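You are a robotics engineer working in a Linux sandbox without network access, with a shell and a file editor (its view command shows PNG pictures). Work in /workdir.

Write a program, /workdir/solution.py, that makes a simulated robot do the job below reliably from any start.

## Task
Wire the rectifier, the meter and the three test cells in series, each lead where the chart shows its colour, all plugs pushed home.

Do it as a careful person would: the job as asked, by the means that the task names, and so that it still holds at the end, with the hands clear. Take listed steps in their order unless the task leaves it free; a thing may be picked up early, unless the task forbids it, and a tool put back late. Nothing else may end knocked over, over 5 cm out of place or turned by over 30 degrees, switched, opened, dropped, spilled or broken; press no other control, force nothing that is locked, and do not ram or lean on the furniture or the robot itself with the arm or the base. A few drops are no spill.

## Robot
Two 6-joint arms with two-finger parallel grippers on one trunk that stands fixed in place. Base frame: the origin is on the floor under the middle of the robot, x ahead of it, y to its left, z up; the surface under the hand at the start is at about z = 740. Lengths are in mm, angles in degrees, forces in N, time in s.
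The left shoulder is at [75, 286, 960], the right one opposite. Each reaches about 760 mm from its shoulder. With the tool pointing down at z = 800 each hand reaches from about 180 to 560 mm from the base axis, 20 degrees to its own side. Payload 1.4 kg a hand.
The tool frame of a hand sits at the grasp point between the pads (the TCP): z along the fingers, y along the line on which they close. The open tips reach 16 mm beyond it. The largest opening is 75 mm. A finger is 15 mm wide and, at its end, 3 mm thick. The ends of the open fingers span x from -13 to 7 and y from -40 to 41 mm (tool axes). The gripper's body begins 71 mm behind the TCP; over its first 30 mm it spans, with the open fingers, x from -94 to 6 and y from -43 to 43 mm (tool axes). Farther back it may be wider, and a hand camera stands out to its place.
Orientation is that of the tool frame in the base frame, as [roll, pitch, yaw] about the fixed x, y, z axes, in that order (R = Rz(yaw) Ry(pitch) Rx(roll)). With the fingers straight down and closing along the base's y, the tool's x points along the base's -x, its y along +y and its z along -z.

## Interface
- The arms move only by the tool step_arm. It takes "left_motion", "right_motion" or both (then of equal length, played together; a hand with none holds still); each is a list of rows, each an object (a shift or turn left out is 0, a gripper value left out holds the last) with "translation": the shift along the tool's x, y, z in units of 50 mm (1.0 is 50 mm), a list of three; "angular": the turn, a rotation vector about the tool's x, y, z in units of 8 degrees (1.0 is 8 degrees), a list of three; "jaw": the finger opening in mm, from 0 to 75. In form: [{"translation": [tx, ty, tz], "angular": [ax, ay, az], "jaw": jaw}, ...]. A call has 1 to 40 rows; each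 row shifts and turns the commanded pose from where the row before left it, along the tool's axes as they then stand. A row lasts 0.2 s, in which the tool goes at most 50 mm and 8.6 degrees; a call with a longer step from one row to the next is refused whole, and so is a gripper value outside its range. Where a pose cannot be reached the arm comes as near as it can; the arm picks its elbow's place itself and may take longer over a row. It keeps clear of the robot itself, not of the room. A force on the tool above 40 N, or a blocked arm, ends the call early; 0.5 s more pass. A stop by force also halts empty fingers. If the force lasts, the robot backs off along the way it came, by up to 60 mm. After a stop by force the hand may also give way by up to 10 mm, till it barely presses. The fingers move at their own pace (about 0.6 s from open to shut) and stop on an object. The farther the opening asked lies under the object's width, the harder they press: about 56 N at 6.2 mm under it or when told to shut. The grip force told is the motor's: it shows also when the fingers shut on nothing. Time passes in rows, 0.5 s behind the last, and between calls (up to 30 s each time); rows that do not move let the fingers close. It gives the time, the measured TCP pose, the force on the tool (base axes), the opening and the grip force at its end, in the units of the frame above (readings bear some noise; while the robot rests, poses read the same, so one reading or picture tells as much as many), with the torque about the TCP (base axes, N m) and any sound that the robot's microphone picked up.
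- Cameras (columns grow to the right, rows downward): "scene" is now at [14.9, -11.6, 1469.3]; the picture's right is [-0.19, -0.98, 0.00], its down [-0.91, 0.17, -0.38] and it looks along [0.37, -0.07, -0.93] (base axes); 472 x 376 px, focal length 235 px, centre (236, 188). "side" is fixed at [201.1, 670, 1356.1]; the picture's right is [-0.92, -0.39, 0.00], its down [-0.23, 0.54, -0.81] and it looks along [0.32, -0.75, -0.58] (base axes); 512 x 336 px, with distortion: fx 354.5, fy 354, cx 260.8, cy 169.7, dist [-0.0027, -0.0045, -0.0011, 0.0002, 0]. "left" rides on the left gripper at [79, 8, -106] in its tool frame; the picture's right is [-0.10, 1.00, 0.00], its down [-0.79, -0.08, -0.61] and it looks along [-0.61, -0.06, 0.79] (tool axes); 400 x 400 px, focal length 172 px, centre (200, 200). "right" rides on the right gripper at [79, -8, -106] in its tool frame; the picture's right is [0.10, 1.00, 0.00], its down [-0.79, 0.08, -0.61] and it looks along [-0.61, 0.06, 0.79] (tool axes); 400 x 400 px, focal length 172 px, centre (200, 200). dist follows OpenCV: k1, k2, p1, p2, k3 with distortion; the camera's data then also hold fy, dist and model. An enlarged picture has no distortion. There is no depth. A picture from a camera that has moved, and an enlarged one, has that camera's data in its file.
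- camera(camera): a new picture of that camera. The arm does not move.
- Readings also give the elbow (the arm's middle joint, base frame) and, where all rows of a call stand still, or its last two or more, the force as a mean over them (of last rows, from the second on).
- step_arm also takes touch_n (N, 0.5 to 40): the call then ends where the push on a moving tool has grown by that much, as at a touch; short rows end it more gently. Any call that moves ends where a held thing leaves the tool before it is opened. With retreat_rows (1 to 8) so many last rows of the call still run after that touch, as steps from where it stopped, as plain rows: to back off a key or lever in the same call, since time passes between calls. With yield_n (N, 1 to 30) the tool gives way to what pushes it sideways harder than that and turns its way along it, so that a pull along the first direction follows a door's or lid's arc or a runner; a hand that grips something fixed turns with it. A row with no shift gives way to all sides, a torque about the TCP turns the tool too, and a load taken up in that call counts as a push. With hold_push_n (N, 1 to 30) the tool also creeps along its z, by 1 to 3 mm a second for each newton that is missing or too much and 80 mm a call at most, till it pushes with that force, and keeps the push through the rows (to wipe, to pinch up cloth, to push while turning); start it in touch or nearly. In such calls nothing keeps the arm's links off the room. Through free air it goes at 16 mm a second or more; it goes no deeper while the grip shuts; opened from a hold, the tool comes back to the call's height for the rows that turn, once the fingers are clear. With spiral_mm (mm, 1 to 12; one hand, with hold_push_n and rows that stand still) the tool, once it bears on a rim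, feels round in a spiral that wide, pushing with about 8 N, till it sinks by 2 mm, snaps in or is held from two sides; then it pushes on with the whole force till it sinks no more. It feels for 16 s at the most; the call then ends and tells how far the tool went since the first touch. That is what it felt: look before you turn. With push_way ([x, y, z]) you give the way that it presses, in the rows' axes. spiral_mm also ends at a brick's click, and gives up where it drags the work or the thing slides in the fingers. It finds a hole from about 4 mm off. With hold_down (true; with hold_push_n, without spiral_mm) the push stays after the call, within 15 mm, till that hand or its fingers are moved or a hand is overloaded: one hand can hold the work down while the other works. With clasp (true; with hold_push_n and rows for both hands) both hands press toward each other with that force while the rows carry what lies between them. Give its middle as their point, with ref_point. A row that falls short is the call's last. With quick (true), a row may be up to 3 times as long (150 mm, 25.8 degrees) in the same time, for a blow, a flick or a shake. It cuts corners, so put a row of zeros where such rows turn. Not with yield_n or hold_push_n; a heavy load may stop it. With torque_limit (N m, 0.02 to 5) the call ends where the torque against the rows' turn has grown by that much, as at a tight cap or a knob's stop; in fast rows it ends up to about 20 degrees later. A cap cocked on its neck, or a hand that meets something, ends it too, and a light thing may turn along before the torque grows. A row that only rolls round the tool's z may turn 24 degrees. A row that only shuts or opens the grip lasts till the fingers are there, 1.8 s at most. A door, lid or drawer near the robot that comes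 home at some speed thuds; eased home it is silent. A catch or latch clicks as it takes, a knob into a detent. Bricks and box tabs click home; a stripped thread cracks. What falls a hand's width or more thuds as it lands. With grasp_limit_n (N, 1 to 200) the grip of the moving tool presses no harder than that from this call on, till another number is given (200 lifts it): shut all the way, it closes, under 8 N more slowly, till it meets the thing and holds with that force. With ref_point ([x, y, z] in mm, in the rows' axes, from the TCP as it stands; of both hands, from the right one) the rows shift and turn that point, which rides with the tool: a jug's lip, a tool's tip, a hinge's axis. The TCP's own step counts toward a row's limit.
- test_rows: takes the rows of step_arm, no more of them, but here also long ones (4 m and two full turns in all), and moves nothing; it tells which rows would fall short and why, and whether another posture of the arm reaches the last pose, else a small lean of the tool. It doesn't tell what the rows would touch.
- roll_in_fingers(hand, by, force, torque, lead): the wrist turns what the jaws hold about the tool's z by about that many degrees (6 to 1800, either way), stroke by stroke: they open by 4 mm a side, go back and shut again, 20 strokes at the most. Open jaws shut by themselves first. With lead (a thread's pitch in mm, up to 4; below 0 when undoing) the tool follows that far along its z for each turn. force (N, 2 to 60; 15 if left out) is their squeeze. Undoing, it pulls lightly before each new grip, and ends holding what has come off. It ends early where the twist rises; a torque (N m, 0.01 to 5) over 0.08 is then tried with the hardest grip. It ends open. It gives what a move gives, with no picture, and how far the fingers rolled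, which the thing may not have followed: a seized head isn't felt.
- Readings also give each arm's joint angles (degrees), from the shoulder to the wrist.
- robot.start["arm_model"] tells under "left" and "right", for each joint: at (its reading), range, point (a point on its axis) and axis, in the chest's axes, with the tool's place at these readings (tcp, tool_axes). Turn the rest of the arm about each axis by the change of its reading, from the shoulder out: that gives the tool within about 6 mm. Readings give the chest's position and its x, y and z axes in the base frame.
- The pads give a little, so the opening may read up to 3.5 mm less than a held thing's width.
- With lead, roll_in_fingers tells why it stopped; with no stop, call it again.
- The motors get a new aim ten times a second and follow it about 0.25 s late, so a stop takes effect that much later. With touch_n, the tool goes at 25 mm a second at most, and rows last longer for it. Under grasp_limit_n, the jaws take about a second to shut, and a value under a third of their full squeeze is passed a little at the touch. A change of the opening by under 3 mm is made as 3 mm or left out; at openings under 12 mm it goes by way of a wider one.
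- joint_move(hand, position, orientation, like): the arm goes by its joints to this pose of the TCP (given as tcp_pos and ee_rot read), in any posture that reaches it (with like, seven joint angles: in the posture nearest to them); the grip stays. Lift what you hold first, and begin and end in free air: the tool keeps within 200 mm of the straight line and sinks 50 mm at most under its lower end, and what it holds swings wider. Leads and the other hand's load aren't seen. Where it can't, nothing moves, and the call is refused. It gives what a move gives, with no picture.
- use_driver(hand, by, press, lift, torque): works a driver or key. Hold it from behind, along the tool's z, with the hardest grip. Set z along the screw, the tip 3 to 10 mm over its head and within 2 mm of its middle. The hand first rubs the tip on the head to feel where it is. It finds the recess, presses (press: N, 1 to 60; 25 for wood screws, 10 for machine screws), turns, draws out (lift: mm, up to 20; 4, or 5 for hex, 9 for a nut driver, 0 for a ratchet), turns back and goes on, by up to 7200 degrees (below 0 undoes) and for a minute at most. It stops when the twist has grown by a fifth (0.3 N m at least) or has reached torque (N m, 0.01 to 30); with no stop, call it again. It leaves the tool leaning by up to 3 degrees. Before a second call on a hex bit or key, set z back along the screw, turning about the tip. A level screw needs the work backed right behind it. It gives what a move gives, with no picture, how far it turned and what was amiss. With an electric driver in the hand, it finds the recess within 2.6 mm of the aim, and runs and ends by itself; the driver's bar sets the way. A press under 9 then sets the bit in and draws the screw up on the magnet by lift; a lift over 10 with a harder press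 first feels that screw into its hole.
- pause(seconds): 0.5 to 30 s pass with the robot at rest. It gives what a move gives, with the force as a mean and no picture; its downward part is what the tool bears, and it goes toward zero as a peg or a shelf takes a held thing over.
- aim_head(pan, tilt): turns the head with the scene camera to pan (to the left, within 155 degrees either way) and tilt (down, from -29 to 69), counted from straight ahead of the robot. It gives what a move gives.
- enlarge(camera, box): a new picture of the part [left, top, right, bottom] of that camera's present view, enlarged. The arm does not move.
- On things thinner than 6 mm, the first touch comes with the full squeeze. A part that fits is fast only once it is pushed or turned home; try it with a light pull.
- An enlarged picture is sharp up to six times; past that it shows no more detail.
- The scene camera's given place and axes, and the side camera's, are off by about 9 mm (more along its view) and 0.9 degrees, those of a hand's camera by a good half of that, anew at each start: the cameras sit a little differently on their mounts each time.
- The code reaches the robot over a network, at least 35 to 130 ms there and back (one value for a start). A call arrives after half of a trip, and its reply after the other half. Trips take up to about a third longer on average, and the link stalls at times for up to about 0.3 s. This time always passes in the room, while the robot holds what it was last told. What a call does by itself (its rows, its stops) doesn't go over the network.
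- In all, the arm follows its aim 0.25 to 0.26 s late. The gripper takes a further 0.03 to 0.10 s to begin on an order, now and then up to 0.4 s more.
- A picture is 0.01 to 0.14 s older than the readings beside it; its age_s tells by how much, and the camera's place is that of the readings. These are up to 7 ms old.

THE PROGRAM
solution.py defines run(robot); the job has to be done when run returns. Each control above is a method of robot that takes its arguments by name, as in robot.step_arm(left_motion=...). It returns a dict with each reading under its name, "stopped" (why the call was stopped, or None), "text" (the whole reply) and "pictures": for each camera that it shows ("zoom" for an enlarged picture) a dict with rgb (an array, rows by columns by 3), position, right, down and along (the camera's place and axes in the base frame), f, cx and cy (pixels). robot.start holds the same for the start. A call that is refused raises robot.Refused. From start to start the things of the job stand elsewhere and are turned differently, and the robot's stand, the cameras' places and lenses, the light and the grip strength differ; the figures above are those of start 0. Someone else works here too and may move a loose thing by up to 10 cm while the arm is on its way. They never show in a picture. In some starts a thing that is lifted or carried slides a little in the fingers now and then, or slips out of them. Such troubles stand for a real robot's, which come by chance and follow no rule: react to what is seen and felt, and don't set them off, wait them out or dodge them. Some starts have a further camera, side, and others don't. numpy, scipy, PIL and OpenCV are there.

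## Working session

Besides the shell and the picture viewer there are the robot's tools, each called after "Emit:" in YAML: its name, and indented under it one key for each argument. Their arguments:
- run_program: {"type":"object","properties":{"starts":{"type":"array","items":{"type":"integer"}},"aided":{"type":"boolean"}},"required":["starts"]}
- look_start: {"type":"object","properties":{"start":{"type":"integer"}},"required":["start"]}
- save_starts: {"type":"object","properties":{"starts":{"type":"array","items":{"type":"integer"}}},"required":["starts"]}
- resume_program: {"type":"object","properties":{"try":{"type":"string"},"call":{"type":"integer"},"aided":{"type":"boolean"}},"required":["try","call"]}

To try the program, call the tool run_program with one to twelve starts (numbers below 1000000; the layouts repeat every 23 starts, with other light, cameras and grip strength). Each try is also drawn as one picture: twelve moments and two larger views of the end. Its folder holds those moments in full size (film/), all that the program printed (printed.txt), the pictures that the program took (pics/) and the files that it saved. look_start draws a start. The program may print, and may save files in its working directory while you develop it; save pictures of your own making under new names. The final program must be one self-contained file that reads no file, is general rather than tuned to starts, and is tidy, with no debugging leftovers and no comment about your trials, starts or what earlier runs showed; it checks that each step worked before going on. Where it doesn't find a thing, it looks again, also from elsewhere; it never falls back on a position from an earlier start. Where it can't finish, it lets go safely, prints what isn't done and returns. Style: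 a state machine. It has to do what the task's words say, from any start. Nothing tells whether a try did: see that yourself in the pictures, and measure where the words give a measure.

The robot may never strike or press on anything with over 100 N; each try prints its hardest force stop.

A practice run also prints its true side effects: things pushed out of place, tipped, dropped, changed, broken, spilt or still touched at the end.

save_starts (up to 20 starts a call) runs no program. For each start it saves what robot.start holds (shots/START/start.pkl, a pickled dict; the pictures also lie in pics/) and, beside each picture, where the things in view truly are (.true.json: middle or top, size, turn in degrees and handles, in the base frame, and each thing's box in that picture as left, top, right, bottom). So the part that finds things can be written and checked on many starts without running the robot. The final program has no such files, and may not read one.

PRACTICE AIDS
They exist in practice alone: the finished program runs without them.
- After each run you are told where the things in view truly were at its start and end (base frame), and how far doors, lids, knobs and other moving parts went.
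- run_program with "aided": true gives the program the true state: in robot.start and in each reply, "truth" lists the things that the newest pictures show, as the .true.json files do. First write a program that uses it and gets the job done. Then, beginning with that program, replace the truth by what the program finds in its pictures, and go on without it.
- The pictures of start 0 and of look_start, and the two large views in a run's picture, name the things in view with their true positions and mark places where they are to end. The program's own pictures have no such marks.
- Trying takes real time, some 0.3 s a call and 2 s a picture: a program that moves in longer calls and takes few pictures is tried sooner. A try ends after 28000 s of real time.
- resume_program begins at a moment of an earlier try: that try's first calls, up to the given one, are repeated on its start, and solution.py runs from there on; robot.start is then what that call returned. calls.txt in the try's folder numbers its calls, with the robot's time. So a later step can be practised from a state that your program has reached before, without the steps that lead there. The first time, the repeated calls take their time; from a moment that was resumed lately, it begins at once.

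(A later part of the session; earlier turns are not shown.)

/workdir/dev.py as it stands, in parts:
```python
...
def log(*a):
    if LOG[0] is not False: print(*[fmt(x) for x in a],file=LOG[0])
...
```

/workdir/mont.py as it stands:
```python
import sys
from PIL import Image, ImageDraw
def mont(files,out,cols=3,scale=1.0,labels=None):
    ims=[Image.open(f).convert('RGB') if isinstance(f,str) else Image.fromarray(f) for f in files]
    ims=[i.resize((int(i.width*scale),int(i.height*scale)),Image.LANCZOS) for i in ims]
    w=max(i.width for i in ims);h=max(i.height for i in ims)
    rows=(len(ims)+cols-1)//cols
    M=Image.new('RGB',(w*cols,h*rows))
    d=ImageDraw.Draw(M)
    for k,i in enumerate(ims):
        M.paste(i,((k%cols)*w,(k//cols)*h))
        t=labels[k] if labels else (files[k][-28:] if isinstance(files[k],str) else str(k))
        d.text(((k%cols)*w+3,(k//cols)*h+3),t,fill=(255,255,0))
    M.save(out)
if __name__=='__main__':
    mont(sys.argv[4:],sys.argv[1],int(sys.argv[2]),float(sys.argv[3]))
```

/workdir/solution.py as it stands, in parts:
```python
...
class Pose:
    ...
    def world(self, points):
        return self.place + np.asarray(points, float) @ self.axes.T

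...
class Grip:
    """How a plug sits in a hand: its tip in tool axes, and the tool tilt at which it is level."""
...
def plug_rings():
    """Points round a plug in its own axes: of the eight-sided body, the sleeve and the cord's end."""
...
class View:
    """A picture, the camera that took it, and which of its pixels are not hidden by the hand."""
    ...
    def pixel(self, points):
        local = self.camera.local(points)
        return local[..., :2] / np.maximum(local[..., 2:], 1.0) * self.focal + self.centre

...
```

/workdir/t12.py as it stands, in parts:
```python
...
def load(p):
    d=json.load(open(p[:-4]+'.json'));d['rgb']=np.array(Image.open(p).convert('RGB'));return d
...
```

```bash
cd /workdir && cat > lg.sh <<'E'
#!/bin/bash
# brief log
grep -E "^(plan|TROUBLE|END|Trace|bench|  !!|  rebase|TEXT)|Error" $1/log.txt | cut -c1-${2:-200}
E
chmod +x lg.sh; for s in 0 3; do echo "--- $s"; ./lg.sh runs/018_start$s 260; done
```

```text
--- 0
bench seated {} ('red', [295, -107], -12, 0.69) ('red', [217, -91], -12, 0.68) ('yellow', [64, -86], -8, 0.75) ('yellow', [143, -98], -9, 0.73) ('green', [515, -189], 22, 0.63) ('green', [588, -157], 22, 0.62) ('blue', [421, -77], -4, 0.74) ('blue', [341, -72]
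plan right blue [341. -72.] -3 -> 735.00 None rest 1 cost 2.18 tilt 38.00 skew 0 jaw 30.00
bench seated {} ('red', [295, -107], -12, 0.69) ('red', [217, -91], -12, 0.68) ('yellow', [64, -86], -8, 0.75) ('yellow', [143, -97], -9, 0.74) ('green', [588, -157], 22, 0.63) ('green', [515, -189], 22, 0.63) ('blue', [731, -93], -3, 0.71) ('blue', [807, -86]
plan right green [ 588. -157.] 22 -> 485.00 6 rest -1 cost 0.00 tilt 38.00 skew 0 jaw 30.00
TROUBLE PICK the green plug is not where it was
bench seated {} ('red', [296, -107], -12, 0.69) ('red', [217, -91], -12, 0.68) ('yellow', [64, -86], -8, 0.75) ('yellow', [143, -98], -9, 0.73) ('green', [515, -189], 22, 0.62) ('green', [588, -157], 21, 0.62) ('blue', [731, -93], -3, 0.71) ('blue', [807, -87]
plan right green [ 515. -189.] 22 -> 405.00 5 rest 1 cost 2.36 tilt 38.00 skew 24 jaw 30.00
TROUBLE PICK the green plug is not where it was
bench seated {} ('red', [296, -107], -12, 0.69) ('red', [217, -91], -12, 0.68) ('yellow', [64, -86], -9, 0.75) ('yellow', [143, -97], -9, 0.74) ('green', [588, -157], 21, 0.63) ('green', [515, -189], 22, 0.62) ('blue', [731, -93], -3, 0.71) ('blue', [807, -87]
plan right green [ 588. -157.] 21 -> 485.00 6 rest -1 cost 8.56 tilt 38.00 skew 12 jaw 30.00
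TROUBLE PICK the green plug is not where it was
bench seated {} ('red', [296, -107], -12, 0.68) ('red', [217, -91], -12, 0.68) ('yellow', [64, -86], -9, 0.75) ('yellow', [143, -97], -9, 0.74) ('green', [588, -157], 22, 0.62) ('green', [515, -189], 22, 0.62) ('blue', [731, -93], -3, 0.71) ('blue', [807, -87]
plan right green [ 515. -189.] 22 -> 405.00 5 rest 1 cost 11.28 tilt 42.00 skew 24 jaw 30.00
TROUBLE PICK the green plug is not where it was
bench seated {} ('red', [296, -107], -14, 0.68) ('red', [217, -91], -12, 0.68) ('yellow', [64, -86], -9, 0.75) ('yellow', [143, -97], -9, 0.73) ('green', [515, -189], 22, 0.62) ('green', [588, -157], 22, 0.62) ('blue', [731, -93], -3, 0.71) ('blue', [807, -87]
plan right green [ 588. -157.] 22 -> 485.00 6 rest -1 cost 16.56 tilt 38.00 skew -12 jaw 30.00
TEXT time: 236.2 / left_tcp_pos: [266.1, 461.1, 996.4] / left_ee_rot: [179.9, 0.8, -178.9] / left_ft_force: [-0.6, -0.2, 0.4] / left_ft_torque: [0.01, 0.02, 0.0] / left_gripper_width: 30.2 / left_finger_force: 0.1 / left_joint angles: [-33.1, 5.0, 0.0, 95.5, 7
  rebase right [ 0.46  0.76  1.02 -2.14  1.35  1.49]
TEXT time: 237.1 / left_tcp_pos: [266.1, 461.1, 996.4] / left_ee_rot: [179.9, 0.8, -178.9] / left_ft_force: [0.0, 1.0, 0.1] / left_ft_torque: [-0.04, -0.01, 0.02] / left_gripper_width: 30.2 / left_finger_force: 0.1 / left_joint angles: [-33.1, 5.0, 0.0, 95.5, 
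  rebase right [ 0.63  0.62  0.81 -1.94  1.53  1.65]
TEXT time: 237.9 / left_tcp_pos: [266.1, 461.1, 996.4] / left_ee_rot: [179.9, 0.8, -178.9] / left_ft_force: [0.1, 0.4, -0.3] / left_ft_torque: [-0.03, -0.04, 0.03] / left_gripper_width: 30.2 / left_finger_force: 0.0 / left_joint angles: [-33.1, 5.0, 0.0, 95.5,
  rebase right [ 0.59  0.63  0.8  -1.91  1.45  1.54]
TEXT time: 238.7 / left_tcp_pos: [266.1, 461.1, 996.4] / left_ee_rot: [179.9, 0.8, -178.9] / left_ft_force: [0.4, -0.8, -1.0] / left_ft_torque: [-0.03, -0.02, -0.01] / left_gripper_width: 30.2 / left_finger_force: 0.0 / left_joint angles: [-33.1, 5.0, 0.0, 95.
  rebase right [ 0.59  0.63  0.8  -1.91  1.45  1.54]
TEXT time: 239.5 / left_tcp_pos: [266.1, 461.1, 996.4] / left_ee_rot: [179.9, 0.8, -178.9] / left_ft_force: [0.4, 0.0, 0.1] / left_ft_torque: [0.01, 0.01, 0.0] / left_gripper_width: 30.2 / left_finger_force: 0.1 / left_joint angles: [-33.1, 5.0, 0.0, 95.5, 78.
  rebase right [ 0.59  0.63  0.8  -1.91  1.45  1.54]
TEXT time: 240.7 / left_tcp_pos: [266.1, 461.1, 996.4] / left_ee_rot: [179.9, 0.8, -178.9] / left_ft_force: [0.3, 0.6, -0.5] / left_ft_torque: [-0.03, -0.01, 0.02] / left_gripper_width: 30.2 / left_finger_force: 0.2 / left_joint angles: [-33.1, 5.0, 0.0, 95.5,
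TROUBLE PICK the right hand came down on something
  rebase right [-1.2  -2.49  7.81 -5.11 -0.15  0.19]
bench seated {} ('red', [296, -107], -12, 0.69) ('red', [217, -91], -10, 0.67) ('yellow', [64, -86], -8, 0.75) ('yellow', [143, -98], -9, 0.73) ('green', [588, -157], 21, 0.62) ('green', [515, -189], 22, 0.62) ('blue', [731, -93], -3, 0.71) ('blue', [807, -87]
plan right green [ 515. -189.] 22 -> 405.00 5 rest 1 cost 19.05 tilt 34.00 skew 24 jaw 30.00
  rebase right [-1.    1.93 -0.69 -0.57 -0.42 -1.12]
TROUBLE PICK the green plug is not where it was
END real 408 sim 272 snap 48
--- 3
bench seated {} ('red', [202, -100], -12, 0.74) ('red', [123, -82], -12, 0.71) ('yellow', [169, -75], 2, 0.77) ('yellow', [89, -77], 2, 0.76) ('green', [587, -145], 12, 0.64) ('green', [509, -164], 14, 0.64) ('blue', [376, -89], -8, 0.74) ('blue', [455, -98], 
plan right blue [376. -89.] -8 -> 660.00 None rest 1 cost 0.86 tilt 38.00 skew 0 jaw 30.00
bench seated {} ('red', [202, -100], -12, 0.74) ('red', [123, -82], -12, 0.71) ('yellow', [89, -77], 2, 0.77) ('yellow', [169, -75], 2, 0.77) ('green', [587, -146], 12, 0.64) ('green', [509, -164], 14, 0.64) ('blue', [748, -113], -16, 0.7) ('blue', [658, -90],
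plan right green [ 509. -164.] 14 -> 405.00 5 rest 1 cost 0.23 tilt 38.00 skew 0 jaw 30.00
  !! right [] stopped in row 5 (right hand): the arm was blocked; the commanded pose is now the measured one
  rebase right [ 0.23 -0.49  1.33  2.77 -1.17 -0.03]
  !! right ['heard: snap'] stopped in row 5 (right hand): the arm was blocked; the commanded pose is now the measured one
  rebase right [ 0.23 -0.42  1.69  1.25 -0.62 -0.03]
bench seated {5: 20.6} ('red', [202, -100], -12, 0.74) ('red', [123, -82], -12, 0.7) ('yellow', [169, -75], 2, 0.77) ('yellow', [89, -78], 2, 0.77) ('green', [492, -66], -20, 0.69) ('blue', [748, -113], -16, 0.71) ('blue', [658, -90], -3, 0.69) ('black', [-44,
plan right green [492. -66.] -20 -> 485.00 6 rest 0 cost 0.11 tilt 38.00 skew 0 jaw 30.00
  rebase right [-0.07  0.63 -1.66  0.75  0.82  0.1 ]
  !! right [] stopped in row 5 (right hand): the arm was blocked; the commanded pose is now the measured one
  rebase right [ 0.32 -0.52  1.15  3.35  0.06  0.57]
  !! right [] stopped in row 5 (right hand): the arm was blocked; the commanded pose is now the measured one
  rebase right [ 0.54 -0.88  2.04  1.95  0.24  0.92]
  rebase right [-0.18  0.21 -0.29  3.93 -0.97 -0.23]
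  rebase right [-0.04  0.07 -0.02 -1.53  0.13 -0.31]
  !! right [] stopped in row 6 (right hand): the arm was blocked; the commanded pose is now the measured one
  rebase right [ 0.41 -0.7   2.48  1.61  0.04  0.84]
  rebase right [ 0.31 -0.23  0.51  4.58 -0.1   0.15]
  rebase right [-0.64  1.09 -1.42 -2.3  -0.02 -0.63]
  !! right [] stopped in row 5 (right hand): the arm was blocked; the commanded pose is now the measured one
  rebase right [ 0.49 -0.54  1.95  2.68 -0.02  0.86]
  rebase right [ 0.16  0.88 -0.22  1.68  0.11 -0.3 ]
  !! right [] stopped in row 5 (right hand): the arm was blocked; the commanded pose is now the measured one
  rebase right [ 0.76 -0.55  1.98  2.22  0.68  1.05]
  rebase right [-0.07  0.44 -0.28  2.91 -0.57 -0.51]
TROUBLE INSERT the green plug does not go into cell B +
  rebase right [-0.03  0.83  0.69 -1.58  0.44 -0.24]
  rebase right [-0.26  0.59  1.72  0.42 -2.58 -1.07]
bench seated {5: 20.5} ('red', [202, -100], -12, 0.74) ('red', [123, -82], -12, 0.71) ('yellow', [169, -76], 2, 0.76) ('yellow', [89, -78], 2, 0.76) ('green', [489, -88], -32, 0.71) ('blue', [748, -113], -16, 0.7) ('blue', [658, -90], -3, 0.69) ('black', [-44,
plan right green [489. -88.] -32 -> 485.00 6 rest 0 cost 0.00 tilt 38.00 skew 0 jaw 30.00
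  rebase right [-2.6   0.88  2.15 -4.13  3.03 -4.23]
  !! right [] stopped in row 5 (right hand): the arm was blocked; the commanded pose is now the measured one
  rebase right [ 0.57 -1.    4.   -0.19  0.5   0.12]
  rebase right [ 0.21 -0.34  1.34  3.96 -0.25  0.07]
  rebase right [ 0.02 -0.12  0.58  4.95 -0.65 -0.43]
  rebase right [ 0.19  0.14  0.62  4.01 -0.08 -0.12]
  rebase right [ 0.15  0.19  0.53  3.86 -0.05 -0.01]
  rebase right [-0.03 -0.15 -0.17  2.56 -0.39  0.15]
  rebase right [ 0.09  0.24 -0.22  1.52 -0.28  0.04]
  !! right [] stopped in row 2 (right hand): the arm was blocked; the commanded pose is now the measured one
TROUBLE INSERT the right arm stopped: stopped in row 2 (right hand): the arm was blocked; the commanded pose is now the measured one
  !! right [] stopped in row 4 (right hand): the force on the tool passed its limit at 40 N (the readings are from after the stop); the commanded pose is now the measured one
TROUBLE RECOVER the right arm stopped: stopped in row 4 (right hand): the force on the tool passed its limit at 40 N (the readings are from after the stop); the commanded pose is now the measured one
  !! right [] stopped in row 4 (right hand): the force on the tool passed its limit at 42 N (the readings are from after the stop); the commanded pose is now the measured one
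TROUBLE RECOVER the right arm stopped: stopped in row 4 (right hand): the force on the tool passed its limit at 42 N (the readings are from after the stop); the commanded pose is now the measured one
  !! right [] stopped in row 4 (right hand): the force on the tool passed its limit at 40 N (the readings are from after the stop); the commanded pose is now the measured one
TROUBLE RECOVER the right arm stopped: stopped in row 4 (right hand): the force on the tool passed its limit at 40 N (the readings are from after the stop); the commanded pose is now the measured one
  !! right [] stopped in row 4 (right hand): the force on the tool passed its limit at 40 N (the readings are from after the stop); the commanded pose is now the measured one
TROUBLE RECOVER the right arm stopped: stopped in row 4 (right hand): the force on the tool passed its limit at 40 N (the readings are from after the stop); the commanded pose is now the measured one
  !! right [] stopped in row 4 (right hand): the force on the tool passed its limit at 42 N (the readings are from after the stop); the commanded pose is now the measured one
TROUBLE FINISH the right arm stopped: stopped in row 4 (right hand): the force on the tool passed its limit at 42 N (the readings are from after the stop); the commanded pose is now the measured one
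END real 1008 sim 537 snap 90
```

View /workdir/runs/018_start1/film.png

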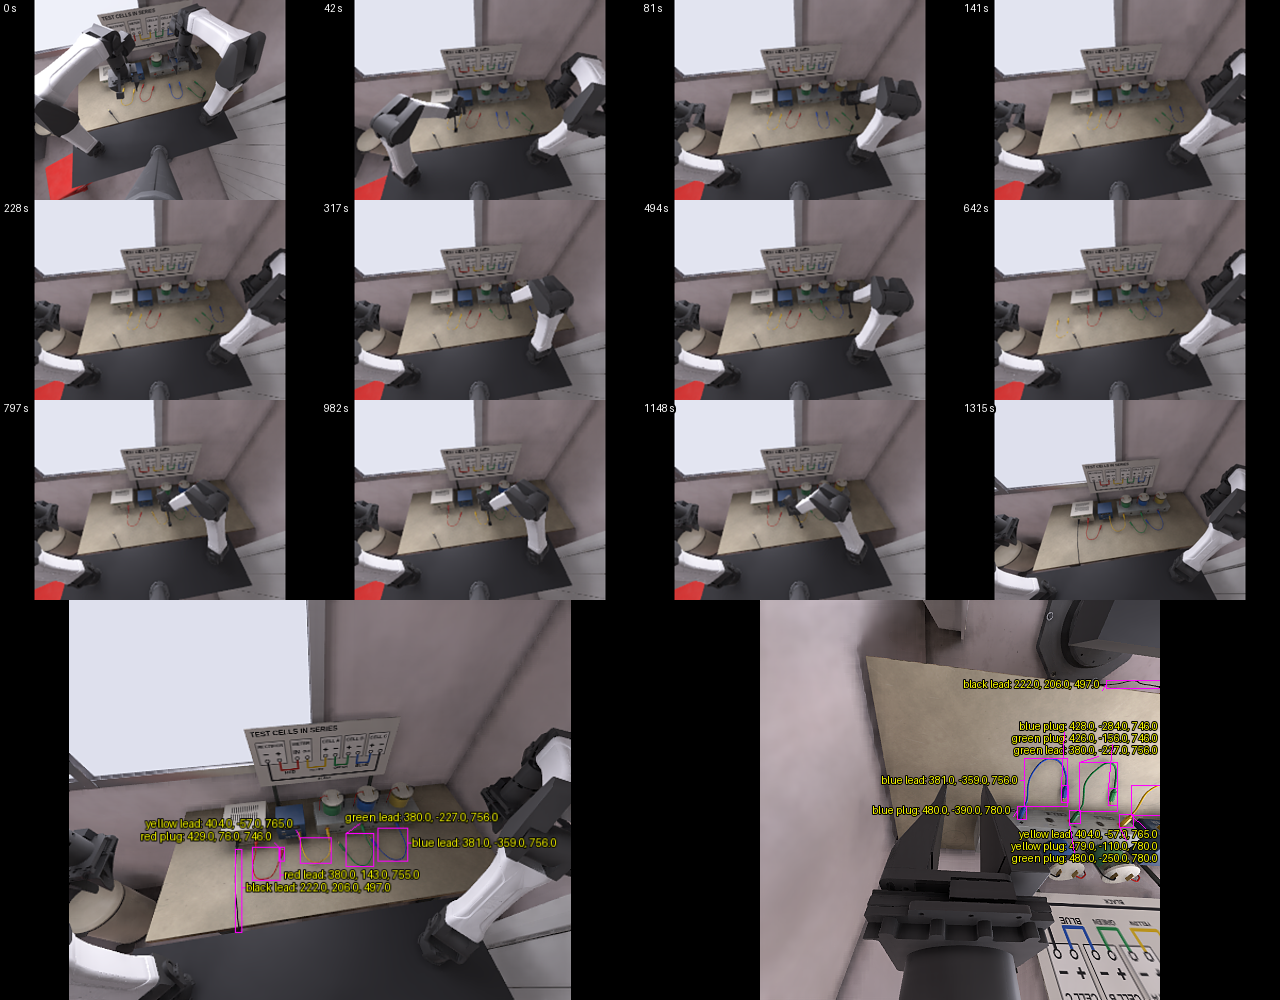

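```bash
cd /workdir && for s in 1 9; do echo "--- $s"; grep -E "^(plan|TROUBLE|END)|snap'" runs/018_start$s/log.txt | cut -c1-130; done; grep -E "^ (push|approach|hole|check|fit_grip)|^plan" runs/018_start3/log.txt | cut -c1-150 | sed -n 1,75p
```

```text
--- 1
plan right blue [ 431. -109.] -4 -> 710.00 None rest 1 cost 1.29 tilt 38.00 skew 0 jaw 30.00
plan right green [ 638. -137.] 27 -> 485.00 6 rest -1 cost 0.11 tilt 38.00 skew 0 jaw 30.00
TROUBLE PICK the green plug is not where it was
plan right green [ 568. -175.] 28 -> 405.00 5 rest 1 cost 0.56 tilt 38.00 skew 12 jaw 30.00
TROUBLE PICK the green plug is not where it was
plan right green [ 638. -137.] 27 -> 485.00 6 rest -1 cost 8.79 tilt 38.00 skew 12 jaw 30.00
TROUBLE PICK the green plug is not where it was
plan right green [ 568. -175.] 28 -> 405.00 5 rest 1 cost 8.80 tilt 34.00 skew 0 jaw 30.00
TROUBLE PICK the green plug is not where it was
plan right green [ 638. -137.] 27 -> 485.00 6 rest -1 cost 16.68 tilt 38.00 skew -12 jaw 30.00
  !! right ['heard: snap'] stopped in row 5 (right hand): the arm was blocked; the commanded pose is now the measured one
plan right blue [ 789. -113.] -10 -> 625.00 8 rest -1 cost 0.34 tilt 38.00 skew 0 jaw 30.00
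  !! right ['heard: snap'] stopped in row 5 (right hand): the arm was blocked; the commanded pose is now the measured one
plan left yellow [ 81. -57.] -21 -> -165.00 None rest 1 cost 4.55 tilt 38.00 skew 0 jaw 30.00
plan left red [230. -60.] -28 -> 70.00 1 rest 1 cost 3.45 tilt 38.00 skew 0 jaw 30.00
  !! left ['heard: snap'] stopped in row 5 (left hand): the arm was blocked; the commanded pose is now the measured one
plan left yellow [-160.  -91.] -2 -> 195.45 None rest 1 cost 21.10 tilt 42.00 skew 0 jaw 30.00
plan right yellow [271. -93.] -2 -> 345.00 4 rest -1 cost 0.00 tilt 38.00 skew 0 jaw 30.00
TROUBLE INSERT the yellow plug does not go into cell A +
plan right yellow [342. -89.] -2 -> 345.00 4 rest -1 cost 0.00 tilt 38.00 skew 0 jaw 30.00
  !! right ['heard: snap'] stopped in row 5 (right hand): the arm was blocked; the commanded pose is now the measured one
plan right yellow [250. -61.] 14 -> 235.00 3 rest 0 cost 1.64 tilt 38.00 skew 0 jaw 30.00
  !! right ['heard: snap'] stopped in row 5 (right hand): the arm was blocked; the commanded pose is now the measured one
plan left black [ -28. -205.] 27 -> 0.00 0 rest 0 cost 2.25 tilt 38.00 skew 24 jaw 30.00
  !! left ['heard: snap'] stopped in row 5 (left hand): the arm was blocked; the commanded pose is now the measured one
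TROUBLE PLAN the head camera does not show the sockets
END real 2553 sim 1315 snap 216
--- 9
plan right blue [ 427. -144.] 12 -> 817.00 None rest -1 cost 1.61 tilt 38.00 skew 0 jaw 30.00
plan right green [598. -84.] -9 -> 485.00 6 rest -1 cost 0.00 tilt 38.00 skew 0 jaw 30.00
TROUBLE INSERT the green plug does not go into cell B +
plan right blue [ 733. -110.] 8 -> 545.00 7 rest 1 cost 0.11 tilt 38.00 skew 0 jaw 30.00
TROUBLE INSERT the blue plug does not go into cell B -
plan right blue [644. -73.] -9 -> 625.00 8 rest -1 cost 0.00 tilt 38.00 skew 0 jaw 30.00
  !! right ['heard: snap'] None
plan right blue [543. -66.] 9 -> 545.00 7 rest 0 cost 2.16 tilt 38.00 skew 0 jaw 30.00
  !! right ['heard: snap'] stopped in row 5 (right hand): the arm was blocked; the commanded pose is now the measured one
plan right green [384. -74.] 9 -> 405.00 5 rest 1 cost 0.45 tilt 38.00 skew 0 jaw 30.00
  !! right ['heard: snap'] None
plan right green [490. -76.] -18 -> 485.00 6 rest 0 cost 0.68 tilt 38.00 skew 0 jaw 30.00
TROUBLE INSERT the green plug does not go into cell B +
plan right green [483. -93.] -26 -> 485.00 6 rest 0 cost 0.34 tilt 38.00 skew 0 jaw 30.00
  !! right ['heard: snap'] stopped in row 5 (right hand): the arm was blocked; the commanded pose is now the measured one
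plan left red [281. -49.] -3 -> -165.00 None rest 1 cost 2.99 tilt 38.00 skew 0 jaw 30.00
plan left yellow [ 38. -63.] -21 -> 235.00 3 rest 1 cost 1.37 tilt 42.00 skew 0 jaw 30.00
  !! left ['heard: snap'] None
plan right yellow [323. -73.] -22 -> 345.00 4 rest 0 cost 2.50 tilt 38.00 skew 0 jaw 30.00
TROUBLE INSERT the yellow plug does not go into cell A +
plan right yellow [349. -99.] -38 -> 345.00 4 rest 0 cost 2.03 tilt 38.00 skew 0 jaw 30.00
TROUBLE INSERT the right arm stopped: stopped in row 4 (right hand): the force on the tool passed its limit at 40 N (the readings 
TROUBLE RECOVER the right arm stopped: stopped in row 5 (right hand): the force on the tool passed its limit at 40 N (the readings
TROUBLE FINISH the right arm stopped: stopped in row 5 (right hand): the force on the tool passed its limit at 40 N (the readings 
END real 3174 sim 1726 snap 248
plan right blue [376. -89.] -8 -> 660.00 None rest 1 cost 0.86 tilt 38.00 skew 0 jaw 30.00
plan right green [ 509. -164.] 14 -> 405.00 5 rest 1 cost 0.23 tilt 38.00 skew 0 jaw 30.00
 fit_grip [0. 0. 0.] tilt 38.58 38.58 score 1.00 | true-est [-8.4  4.6 -1.9] dyaw 0 tilt 90 estpitch 0
 hole [-0.02 -1.65  0.45] tip [-18.34  -0.22 -13.12] | true-est [-8.4  4.6 -1.9] dyaw 0 tilt 90 estpitch 0
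 hole [-0.01 -0.56  0.93] tip [-7.9  -0.14 -0.8 ] | true-est [-8.8  4.3 -2.7] dyaw -0 tilt 90 estpitch -0
 hole [-0.01 -0.36  0.73] tip [-7.54  0.15 -0.04] | true-est [-9.2  4.6 -2.3] dyaw -0 tilt 90 estpitch 0
 approach -2 [-3.57  0.22  0.84]
 approach 1 [-1.67  0.62  0.31]
 push 2 [-0.54  0.6   1.  ] [ 0.11 -0.25 -0.12] 9.90 None 
 push 4 [ 0.86 -0.11  1.21] [ 0.01 -0.24 -0.12] 9.90 None 
 check [-0.01 -0.54 -1.22] | true-est [-9.5  6.1 -3.3] dyaw 0 tilt 90 estpitch -0
 push 6 [ 2.08 -0.19  1.5 ] [-0.13 -0.13 -0.04] 9.90 None 
 push 8 [ 7.38 -0.32  2.77] [ 0.28  0.45 -0.45] 9.90 None 
 push 10 [ 8.84 -0.54  3.09] [-0.03  0.18 -0.04] 9.90 None 
 push 12 [ 9.68 -0.68  3.33] [-0.25 -0.32 -0.02] 9.90 None 
 push 14 [ 1.71  0.01 -1.93] [ 0.05 -2.1   0.54] 9.90 stopped in row 5 (right hand): the arm was blocked; the commanded pose is now the measured one 
 fit_grip [0. 0. 0.] tilt 38.58 38.58 score 1.00 | true-est [-7.9  5.  -1.4] dyaw -0 tilt 91 estpitch -1
 hole [-0.03 -1.84  0.5 ] tip [-21.89   0.5  -13.84] | true-est [-7.9  5.  -1.4] dyaw -0 tilt 91 estpitch -1
 hole [0.   0.32 0.57] tip [-8.89  0.11 -1.  ] | true-est [-7.8  4.2 -1.5] dyaw -0 tilt 92 estpitch -0
 hole [0.01 0.44 0.01] tip [-7.97  0.38 -0.15] | true-est [-7.8  3.6 -2. ] dyaw -0 tilt 91 estpitch -0
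 approach -2 [-4.05  0.36 -0.17]
 push 2 [-1.34 -1.08  0.68] [-0.08 -0.15 -0.13] 9.90 None 
 push 4 [ 0.68 -1.53  0.9 ] [-0.15 -0.02  0.19] 9.90 None 
 check [ 0.    0.   -0.24] | true-est [-9.1  5.4 -2.9] dyaw -0 tilt 91 estpitch 0
 push 6 [ 2.09 -1.65  1.31] [-0.19 -0.04 -0.13] 9.90 None 
 push 8 [ 6.36 -2.15  2.67] [ 0.2   0.46 -0.3 ] 9.90 None 
 push 10 [ 8.61 -1.96  3.09] [-0.41 -0.01  0.12] 9.90 None 
 push 12 [10.02 -2.42  3.42] [-0.38 -0.01  0.04] 9.90 None 
 push 14 [10.98 -2.34  3.86] [-0.41 -0.32 -0.11] 9.90 None 
 push 16 [10.46 -1.45  1.46] [ 0.15 -0.61  0.16] 9.90 stopped in row 5 (right hand): the arm was blocked; the commanded pose is now the measured one S
plan right green [492. -66.] -20 -> 485.00 6 rest 0 cost 0.11 tilt 38.00 skew 0 jaw 30.00
 fit_grip [0. 0. 0.] tilt 37.61 37.61 score 1.00 | true-est [-6.9  3.5 -0.6] dyaw -0 tilt 89 estpitch -0
 hole [-0.01 -0.45 -1.46] tip [-17.71  -0.01 -12.38] | true-est [-6.9  3.5 -0.6] dyaw -0 tilt 89 estpitch -0
 hole [-0.02 -1.61  1.71] tip [-7.63 -0.02 -0.65] | true-est [-7.   4.9 -1.9] dyaw -0 tilt 89 estpitch 0
 hole [-0.02 -1.21 -0.12] tip [-7.46 -0.05 -0.55] | true-est [-7.1  5.5 -0.6] dyaw 0 tilt 90 estpitch 0
 hole [0.01 0.4  0.07] tip [-7.26 -0.17 -0.34] | true-est [-7.3  5.8 -0.7] dyaw 0 tilt 89 estpitch 0
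 approach -2 [-3.39  0.61  1.18]
 approach 1 [-2.33  0.09  1.22]
 push 2 [-0.64  0.15  1.68] [ 0.31 -0.05  0.18] 10.40 None 
 push 4 [ 0.69 -0.33  2.07] [0.2  0.15 0.01] 10.40 None 
 check [-0.   -0.13 -1.11] | true-est [-8.1  6.3 -2. ] dyaw -0 tilt 90 estpitch 0
 push 6 [5.67 1.47 2.79] [0.23 0.55 0.15] 10.40 None 
 push 8 [ 7.3  -0.95  2.95] [0.05 0.16 0.09] 10.40 None 
 push 10 [ 2.5   0.22 -0.41] [ 0.13 -1.53  0.47] 10.40 stopped in row 5 (right hand): the arm was blocked; the commanded pose is now the measured one 
 fit_grip [0. 0. 0.] tilt 37.61 37.61 score 1.00 | true-est [-6.8  4.8 -0.6] dyaw -0 tilt 89 estpitch -0
 hole [-0.03 -2.07 -0.1 ] tip [-20.82   1.78 -12.6 ] | true-est [-6.8  4.8 -0.6] dyaw -0 tilt 89 estpitch -0
 hole [-0.01 -0.67  0.56] tip [-7.82  0.27 -0.39] | true-est [-6.8  5.3 -1.5] dyaw -0 tilt 89 estpitch 0
 hole [-0.   -0.21 -0.06] tip [-7.26  0.18 -0.  ] | true-est [-7.3  5.  -1.4] dyaw -0 tilt 89 estpitch 0
 approach -2 [-2.66  0.24  1.27]
 approach 1 [-2.07  0.74  1.37]
 push 2 [-0.95 -0.18  1.68] [ 0.15 -0.15  0.1 ] 10.30 None 
 push 4 [ 0.67 -0.37  1.98] [ 0.04 -0.05 -0.07] 10.30 None 
 check [-0.   -0.09 -1.16] | true-est [-8.1  6.1 -2.2] dyaw -0 tilt 89 estpitch -0
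 push 6 [ 5.02 -0.27  3.68] [0.02 0.46 0.16] 10.10 None 
 push 8 [ 6.5  -0.66  3.42] [-0.1   0.16  0.01] 10.10 None 
 push 10 [ 7.24 -0.91  3.49] [-0.09 -0.22  0.35] 10.10 None 
 push 12 [ 8.55 -1.16  3.89] [-0.06 -0.14  0.1 ] 10.10 None 
 push 14 [ 0.6   0.02 -1.85] [ 0.19 -2.24  0.32] 9.90 stopped in row 5 (right hand): the arm was blocked; the commanded pose is now the measured one 
 fit_grip [0. 0. 0.] tilt 37.61 37.61 score 1.00 | true-est [-6.4  4.1 -1.1] dyaw -0 tilt 90 estpitch -1
 hole [-0.01 -0.8  -0.1 ] tip [-24.21   0.38 -15.56] | true-est [-6.4  4.1 -1.1] dyaw -0 tilt 90 estpitch -1
 hole [-0.02 -1.59  0.75] tip [-7.95 -0.31  0.68] | true-est [-6.6  4.6 -0.5] dyaw -0 tilt 92 estpitch 0
 hole [ 0.01  0.57 -0.85] tip [-7.94 -0.12  1.21] | true-est [-6.6  5.1 -0.9] dyaw -0 tilt 92 estpitch 0
 approach -2 [-4.69 -0.27 -0.15]
 push 2 [-3.69 -0.24 -0.04] [-0.01 -0.45  0.01] 9.90 None 
 push 4 [-1.35 -1.42 -0.63] [-0.03 -0.14  0.26] 9.90 None 
 check [-0.01 -0.46  1.04] | true-est [-8.2  5.9 -2. ] dyaw 1 tilt 91 estpitch -0
 push 6 [ 1.18 -1.01 -0.32] [-0.14 -0.04  0.09] 9.90 None 
 push 8 [ 6.01 -1.57  0.52] [-0.1   0.26  0.  ] 9.90 None 
 push 10 [ 7.88 -2.21  0.97] [-0.15  0.06  0.09] 9.90 None 
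 push 12 [ 9.23 -2.28  1.34] [-0.11 -0.33  0.19] 9.90 None 
 push 14 [ 3.64 -0.9  -2.25] [ 0.05 -1.94  0.23] 9.90 stopped in row 6 (right hand): the arm was blocked; the commanded pose is now the measured one 
 fit_grip [0. 0. 0.] tilt 37.61 37.61 score 1.00 | true-est [-6.9  4.8 -1.7] dyaw -0 tilt 88 estpitch -1
 hole [-0.03 -2.42  0.16] tip [-20.74  -0.39 -13.69] | true-est [-6.9  4.8 -1.7] dyaw -0 tilt 88 estpitch -1
 hole [-0.01 -0.48  0.35] tip [-7.97 -0.54 -2.97] | true-est [-6.6  5.5 -2.3] dyaw -0 tilt 88 estpitch -0
 hole [ 0.01  1.03 -0.11] tip [-7.74 -0.51 -2.29] | true-est [-6.8  4.8 -2.1] dyaw -0 tilt 89 estpitch 0
```

```bash
cd /workdir && head -12 runs/018_start3/calls.txt | cut -c1-200; grep -n "blocked" runs/018_start3/calls.txt | head -3 | cut -c1-200; grep -c . runs/018_start3/calls.txt; grep -n "TEXT" runs/018_start0/log.txt | head -1 | cut -c600-900; ls runs/018_start0/*plug.jpg | tr '\n' ' '; grep -E "refind|^plan" runs/018_start0/log.txt | cut -c1-170
```

```text
1 2.2 s step_arm
2 3.4 s step_arm
3 3.4 s enlarge
4 4.6 s step_arm
5 4.6 s enlarge
6 7.4 s step_arm
7 9.7 s step_arm
8 10.8 s step_arm
9 10.9 s enlarge
10 12.2 s step_arm
11 12.3 s enlarge
12 15.0 s step_arm
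468
bow: [100.0, -305.0, 1222.9] / right hand out of reach, approached as far as the arm can: row 1 (row 1: the arm would meet the robot's body; sho []
runs/018_start0/s021_plug.jpg runs/018_start0/s022_plug.jpg runs/018_start0/s023_plug.jpg runs/018_start0/s024_plug.jpg runs/018_start0/s026_plug.jpg runs/018_start0/s027_plug.jpg runs/018_start0/s028_plug.jpg runs/018_start0/s030_plug.jpg runs/018_start0/s031_plug.jpg runs/018_start0/s032_plug.jpg runs/018_start0/s034_plug.jpg runs/018_start0/s035_plug.jpg runs/018_start0/s036_plug.jpg runs/018_start0/s038_plug.jpg runs/018_start0/s039_plug.jpg runs/018_start0/s040_plug.jpg runs/018_start0/s042_plug.jpg runs/018_start0/s043_plug.jpg runs/018_start0/s045_plug.jpg runs/018_start0/s046_plug.jpg runs/018_start0/s047_plug.jpg plan right blue [341. -72.] -3 -> 735.00 None rest 1 cost 2.18 tilt 38.00 skew 0 jaw 30.00
 refind shift [ 2.82 -1.77  0.  ] yaw 0.00 score 0.75 | true-est [3.2 6.6 0.3] dyaw -1 tilt 90 estpitch 0
 refind shift [-0.13 -0.4   0.  ] yaw 0.00 score 0.76 | true-est [3.3 7.  0.3] dyaw -1 tilt 90 estpitch 0
 refind shift [-12.51  -0.93   0.  ] yaw 1.50 score 0.58 | true-est [15.8  7.  -1.8] dyaw -2 tilt 90 estpitch 0
 refind shift [0.37 0.18 0.  ] yaw 0.00 score 0.61 | true-est [15.5  6.8 -2.1] dyaw -2 tilt 90 estpitch 0
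plan right green [ 588. -157.] 22 -> 485.00 6 rest -1 cost 0.00 tilt 38.00 skew 0 jaw 30.00
 refind shift [-4.15 -3.24  0.  ] yaw 1.50 score 0.55 | true-est [14.1  6.3 -0.9] dyaw 0 tilt 90 estpitch 0
 refind shift [-5.9  -1.65  0.  ] yaw 0.00 score 0.50 | true-est [18.8 10.2 -0.9] dyaw 0 tilt 90 estpitch 0
 refind shift [-4.79  1.96  0.  ] yaw -4.50 score 0.22 | true-est [23.7 11.   0.7] dyaw 4 tilt 90 estpitch 0
plan right green [ 515. -189.] 22 -> 405.00 5 rest 1 cost 2.36 tilt 38.00 skew 24 jaw 30.00
 refind shift [-4.82 -3.25  0.  ] yaw 0.00 score 0.51 | true-est [12.8  6.  -0.9] dyaw 2 tilt 90 estpitch 0
 refind shift [-4.04 -3.18  0.  ] yaw 4.50 score 0.38 | true-est [15.6  9.9 -0.9] dyaw -3 tilt 90 estpitch 0
 refind shift [-0.57 -1.38  0.  ] yaw 6.00 score 0.29 | true-est [16.  10.6  0.7] dyaw -9 tilt 90 estpitch 0
plan right green [ 588. -157.] 21 -> 485.00 6 rest -1 cost 8.56 tilt 38.00 skew 12 jaw 30.00
 refind shift [-4.27 -3.37  0.  ] yaw 4.50 score 0.54 | true-est [14.2  6.3 -0.9] dyaw -2 tilt 90 estpitch 0
 refind shift [-4.66 -3.22  0.  ] yaw 1.50 score 0.44 | true-est [17.2 11.  -0.9] dyaw -3 tilt 90 estpitch 0
 refind shift [-0.08 -0.4   0.  ] yaw 3.00 score 0.32 | true-est [17.3 11.   0.2] dyaw -6 tilt 90 estpitch 0
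plan right green [ 515. -189.] 22 -> 405.00 5 rest 1 cost 11.28 tilt 42.00 skew 24 jaw 30.00
 refind shift [-5.26 -2.66  0.  ] yaw 0.00 score 0.50 | true-est [13.6  5.9 -0.9] dyaw 2 tilt 90 estpitch 0
 refind shift [-3.82 -4.    0.  ] yaw 6.00 score 0.37 | true-est [16.  10.2 -0.9] dyaw -4 tilt 90 estpitch 0
 refind shift [ 0.08 -1.95  0.  ] yaw 7.50 score 0.25 | true-est [15.7 10.9  1.4] dyaw -12 tilt 90 estpitch 0
plan right green [ 588. -157.] 22 -> 485.00 6 rest -1 cost 16.56 tilt 38.00 skew -12 jaw 30.00
 refind shift [-4.6  -2.82  0.  ] yaw 0.00 score 0.54 | true-est [14.4  6.4 -0.9] dyaw 2 tilt 90 estpitch 0
 refind shift [-5.77  0.74  0.  ] yaw -3.00 score 0.47 | true-est [19.8  8.3 -0.9] dyaw 4 tilt 90 estpitch 0
plan right green [ 515. -189.] 22 -> 405.00 5 rest 1 cost 19.05 tilt 34.00 skew 24 jaw 30.00
 refind shift [-4.29 -3.85  0.  ] yaw 3.00 score 0.52 | true-est [12.4  6.  -0.9] dyaw -2 tilt 90 estpitch 0
 refind shift [-3.46 -1.05  0.  ] yaw -3.00 score 0.42 | true-est [14.8  8.8 -0.9] dyaw 2 tilt 90 estpitch 0
 refind shift [-3.2  -0.35  0.  ] yaw 0.00 score 0.19 | true-est [17.7 10.4  0.5] dyaw 2 tilt 90 estpitch 0
```

```bash
cd /workdir && python3 mont.py v/a.png 8 1 runs/018_start0/*plug.jpg
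```

```text
(no output)
```

View /workdir/v/a.png

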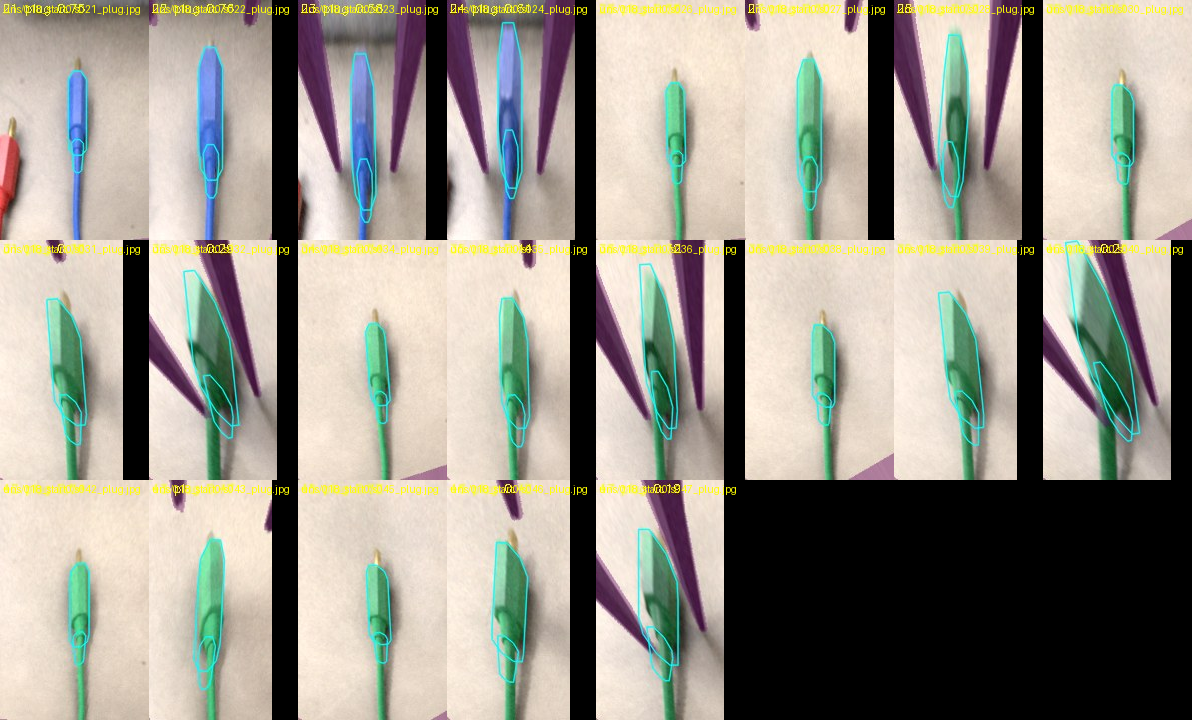

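```bash
cd /workdir && cat > lib.py <<'E'
import pickle,glob,sys,numpy as np,cv2,types
S=types.ModuleType('S');sys.modules['S']=S
exec(compile(open('solution.py').read(),'solution.py','exec'),S.__dict__)
S.snap=S._snap;S.LOG[0]=False
def mkview(d):
    v=S.View.__new__(S.View);v.rgb=d['rgb'].astype(np.float32);v.clear=d['clear'].astype(np.float32)
    v.camera=S.Pose(*d['camera']);v.tool=S.Pose(*d['tool']);v.focal=d['focal'];v.centre=d['centre'];return v
def views(pattern):
    for f in sorted(glob.glob(pattern+'/dump.pkl')):
        for r in pickle.load(open(f,'rb'))[0]:
            if r[0]=='view': yield f.split('/')[1],r[1],r[2],mkview(r[3]),S.Grip(*r[4]),r[5]
E
cat > t11.py <<'E'
from lib import *
from mont import mont
ims=[];lab=[];prev=None;seen=set()
for run,tag,hand,v,g,T in views('runs/018*'):
    if tag=='lying': prev=(v,g);continue
    if tag=='grip' and prev and (run,g.colour) not in seen:
        seen.add((run,g.colour))
        for vv,gg in(prev,(v,g)):
            im=vv.rgb.astype(np.uint8).copy()
            fr=vv.tool@gg.frame
            P=vv.pixel(fr.world(S.plug_rings()[0]))
            for ring in(P[:8],P[8:]): 
                for p in ring: cv2.circle(im,tuple(np.int32(p*16)),24,(0,255,255),-1,cv2.LINE_AA,4)
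            c=np.int32(P.mean(0));ims.append(cv2.getRectSubPix(im,(150,240),(float(c[0]),float(c[1]))));lab.append(run[4:]+' '+hand)
        prev=None
print(len(ims),v.rgb.shape,v.focal)
mont(ims[:24],'v/a.png',8,1.15,lab)
E
python3 t11.py
```

```text
18 (400, 400, 3) 1029.0
```

View /workdir/v/a.png

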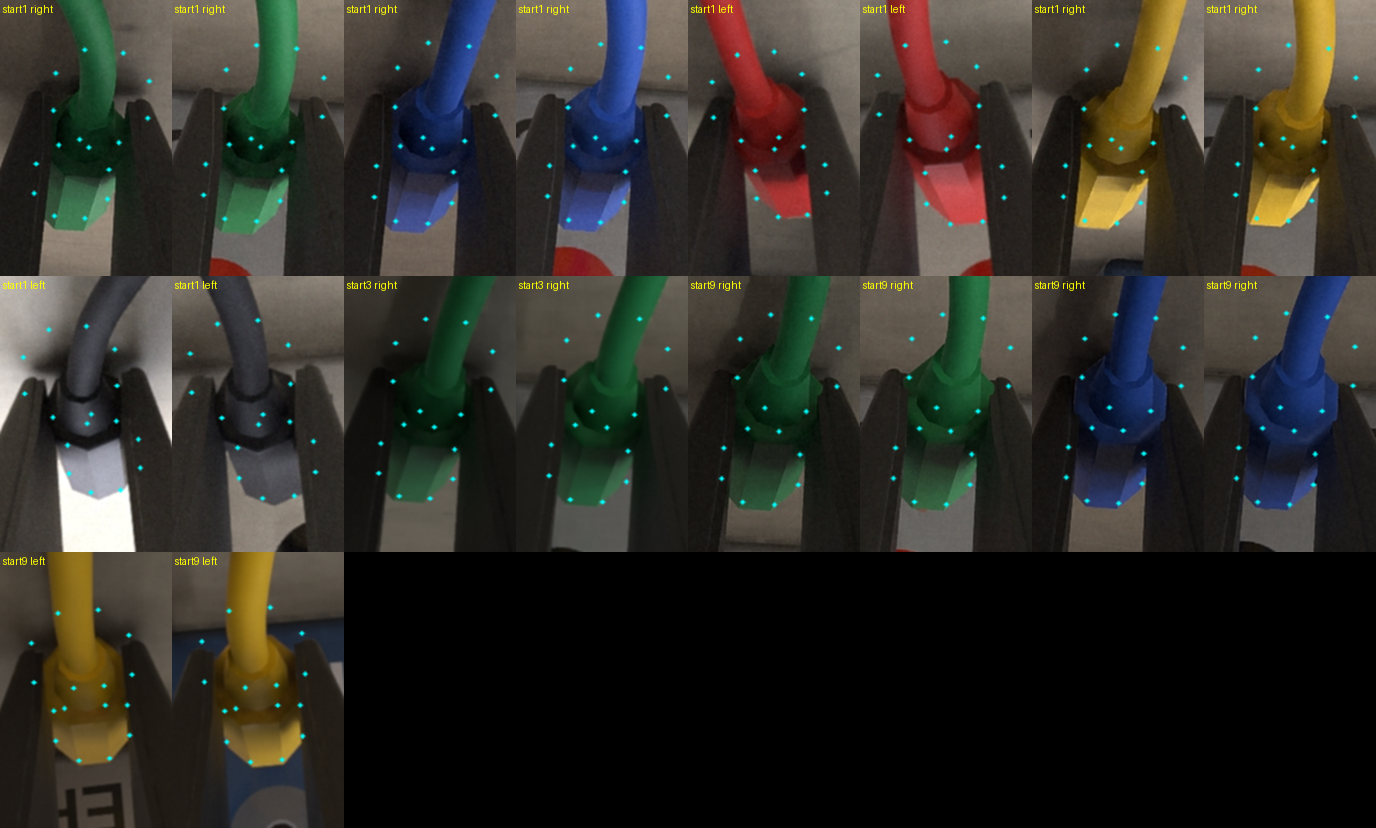

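```bash
cd /workdir && python3 - <<'E'
import pickle,glob,json
D=pickle.load(open('runs/018_start1/dump.pkl','rb'))
print([t for t in D[2] if 'plug' in t['name']][:2])
E
grep " grip " runs/018_start1/log.txt | cut -c1-140; grep -n "enlarge" runs/018_start1/calls.txt | sed -n 28,40p | tr '\n' ';'; ls runs/018_start1/pics | sed -n 1,6p
```

```text
[{'name': 'red plug', 'centre': [438.0, 2.0, 746.0], 'size': [11.0, 11.0, 56.0], 'yaw': -119.0, 'tilt': 90, 'foot_top_z': [740.0, 751.0]}, {'name': 'red plug', 'centre': [399.0, -68.0, 746.0], 'size': [11.0, 11.0, 56.0], 'yaw': -119.0, 'tilt': 90, 'foot_top_z': [740.0, 751.0]}]
 grip Grip(colour='blue', tip=array([-28.95,  -0.  ,  37.85]), tilt=np.float64(38.8462867009858)) 9.90
 grip Grip(colour='green', tip=array([-29.13,  -0.  ,  37.45]), tilt=np.float64(38.356950163784795)) 9.90
 grip Grip(colour='blue', tip=array([-27.5 ,   0.  ,  36.06]), tilt=np.float64(38.17614164604534)) 9.90
 grip Grip(colour='yellow', tip=array([-28.77,  -0.  ,  36.79]), tilt=np.float64(38.31086137444217)) 9.90
 grip Grip(colour='red', tip=array([-29.77,  -0.  ,  37.21]), tilt=np.float64(38.103173168430075)) 9.90
 grip Grip(colour='yellow', tip=array([-27.21,  -0.  ,  40.05]), tilt=np.float64(42.187812715142336)) 9.90
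 grip Grip(colour='yellow', tip=array([-27.44,  -0.  ,  36.82]), tilt=np.float64(38.64452961546666)) 9.90
 grip Grip(colour='yellow', tip=array([-26.21,  -0.  ,  35.  ]), tilt=np.float64(38.62129944113477)) 9.90
 grip Grip(colour='yellow', tip=array([-26.18,   0.  ,  34.8 ]), tilt=np.float64(38.2536943974524)) 10.40
 grip Grip(colour='black', tip=array([-27.55,  -0.  ,  36.21]), tilt=np.float64(38.90828031116116)) 10.40
76:76 86.0 s enlarge;77:77 87.8 s enlarge;78:78 88.4 s enlarge;79:79 88.6 s enlarge;80:80 88.7 s enlarge;84:84 99.4 s enlarge;86:86 101.1 s enlarge;89:89 104.8 s enlarge;93:93 110.2 s enlarge;96:96 112.7 s enlarge;105:105 134.7 s enlarge;106:106 134.8 s enlarge;107:107 135.0 s enlarge;000_left.json
000_left.png
000_right.json
000_right.png
000_scene.json
000_scene.png
```

```bash
cd /workdir && ls runs/018_start1/pics | grep zoom.png | sed -n 24,40p | tr '\n' ' '; python3 mont.py v/a.png 3 1.2 runs/018_start1/pics/0{84,86,89}_zoom.png; cat runs/018_start1/pics/084_zoom.json
```

```text
081_zoom.png 085_zoom.png 087_zoom.png 088_zoom.png 089_zoom.png 090_zoom.png 092_zoom.png 093_zoom.png 094_zoom.png 099_zoom.png 1000_zoom.png 1002_zoom.png 1005_zoom.png 1010_zoom.png 1013_zoom.png 1017_zoom.png 1023_zoom.png Traceback (most recent call last):
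  File "/workdir/mont.py", line 16, in <module>
    mont(sys.argv[4:],sys.argv[1],int(sys.argv[2]),float(sys.argv[3]))
    ~~~~^^^^^^^^^^^^^^^^^^^^^^^^^^^^^^^^^^^^^^^^^^^^^^^^^^^^^^^^^^^^^^
  File "/workdir/mont.py", line 4, in mont
    ims=[Image.open(f).convert('RGB') if isinstance(f,str) else Image.fromarray(f) for f in files]
         ~~~~~~~~~~^^^
    fp = builtins.open(filename, "rb")
FileNotFoundError: [Errno 2] No such file or directory: 'runs/018_start1/pics/084_zoom.png'
cat: runs/018_start1/pics/084_zoom.json: No such file or directory
```

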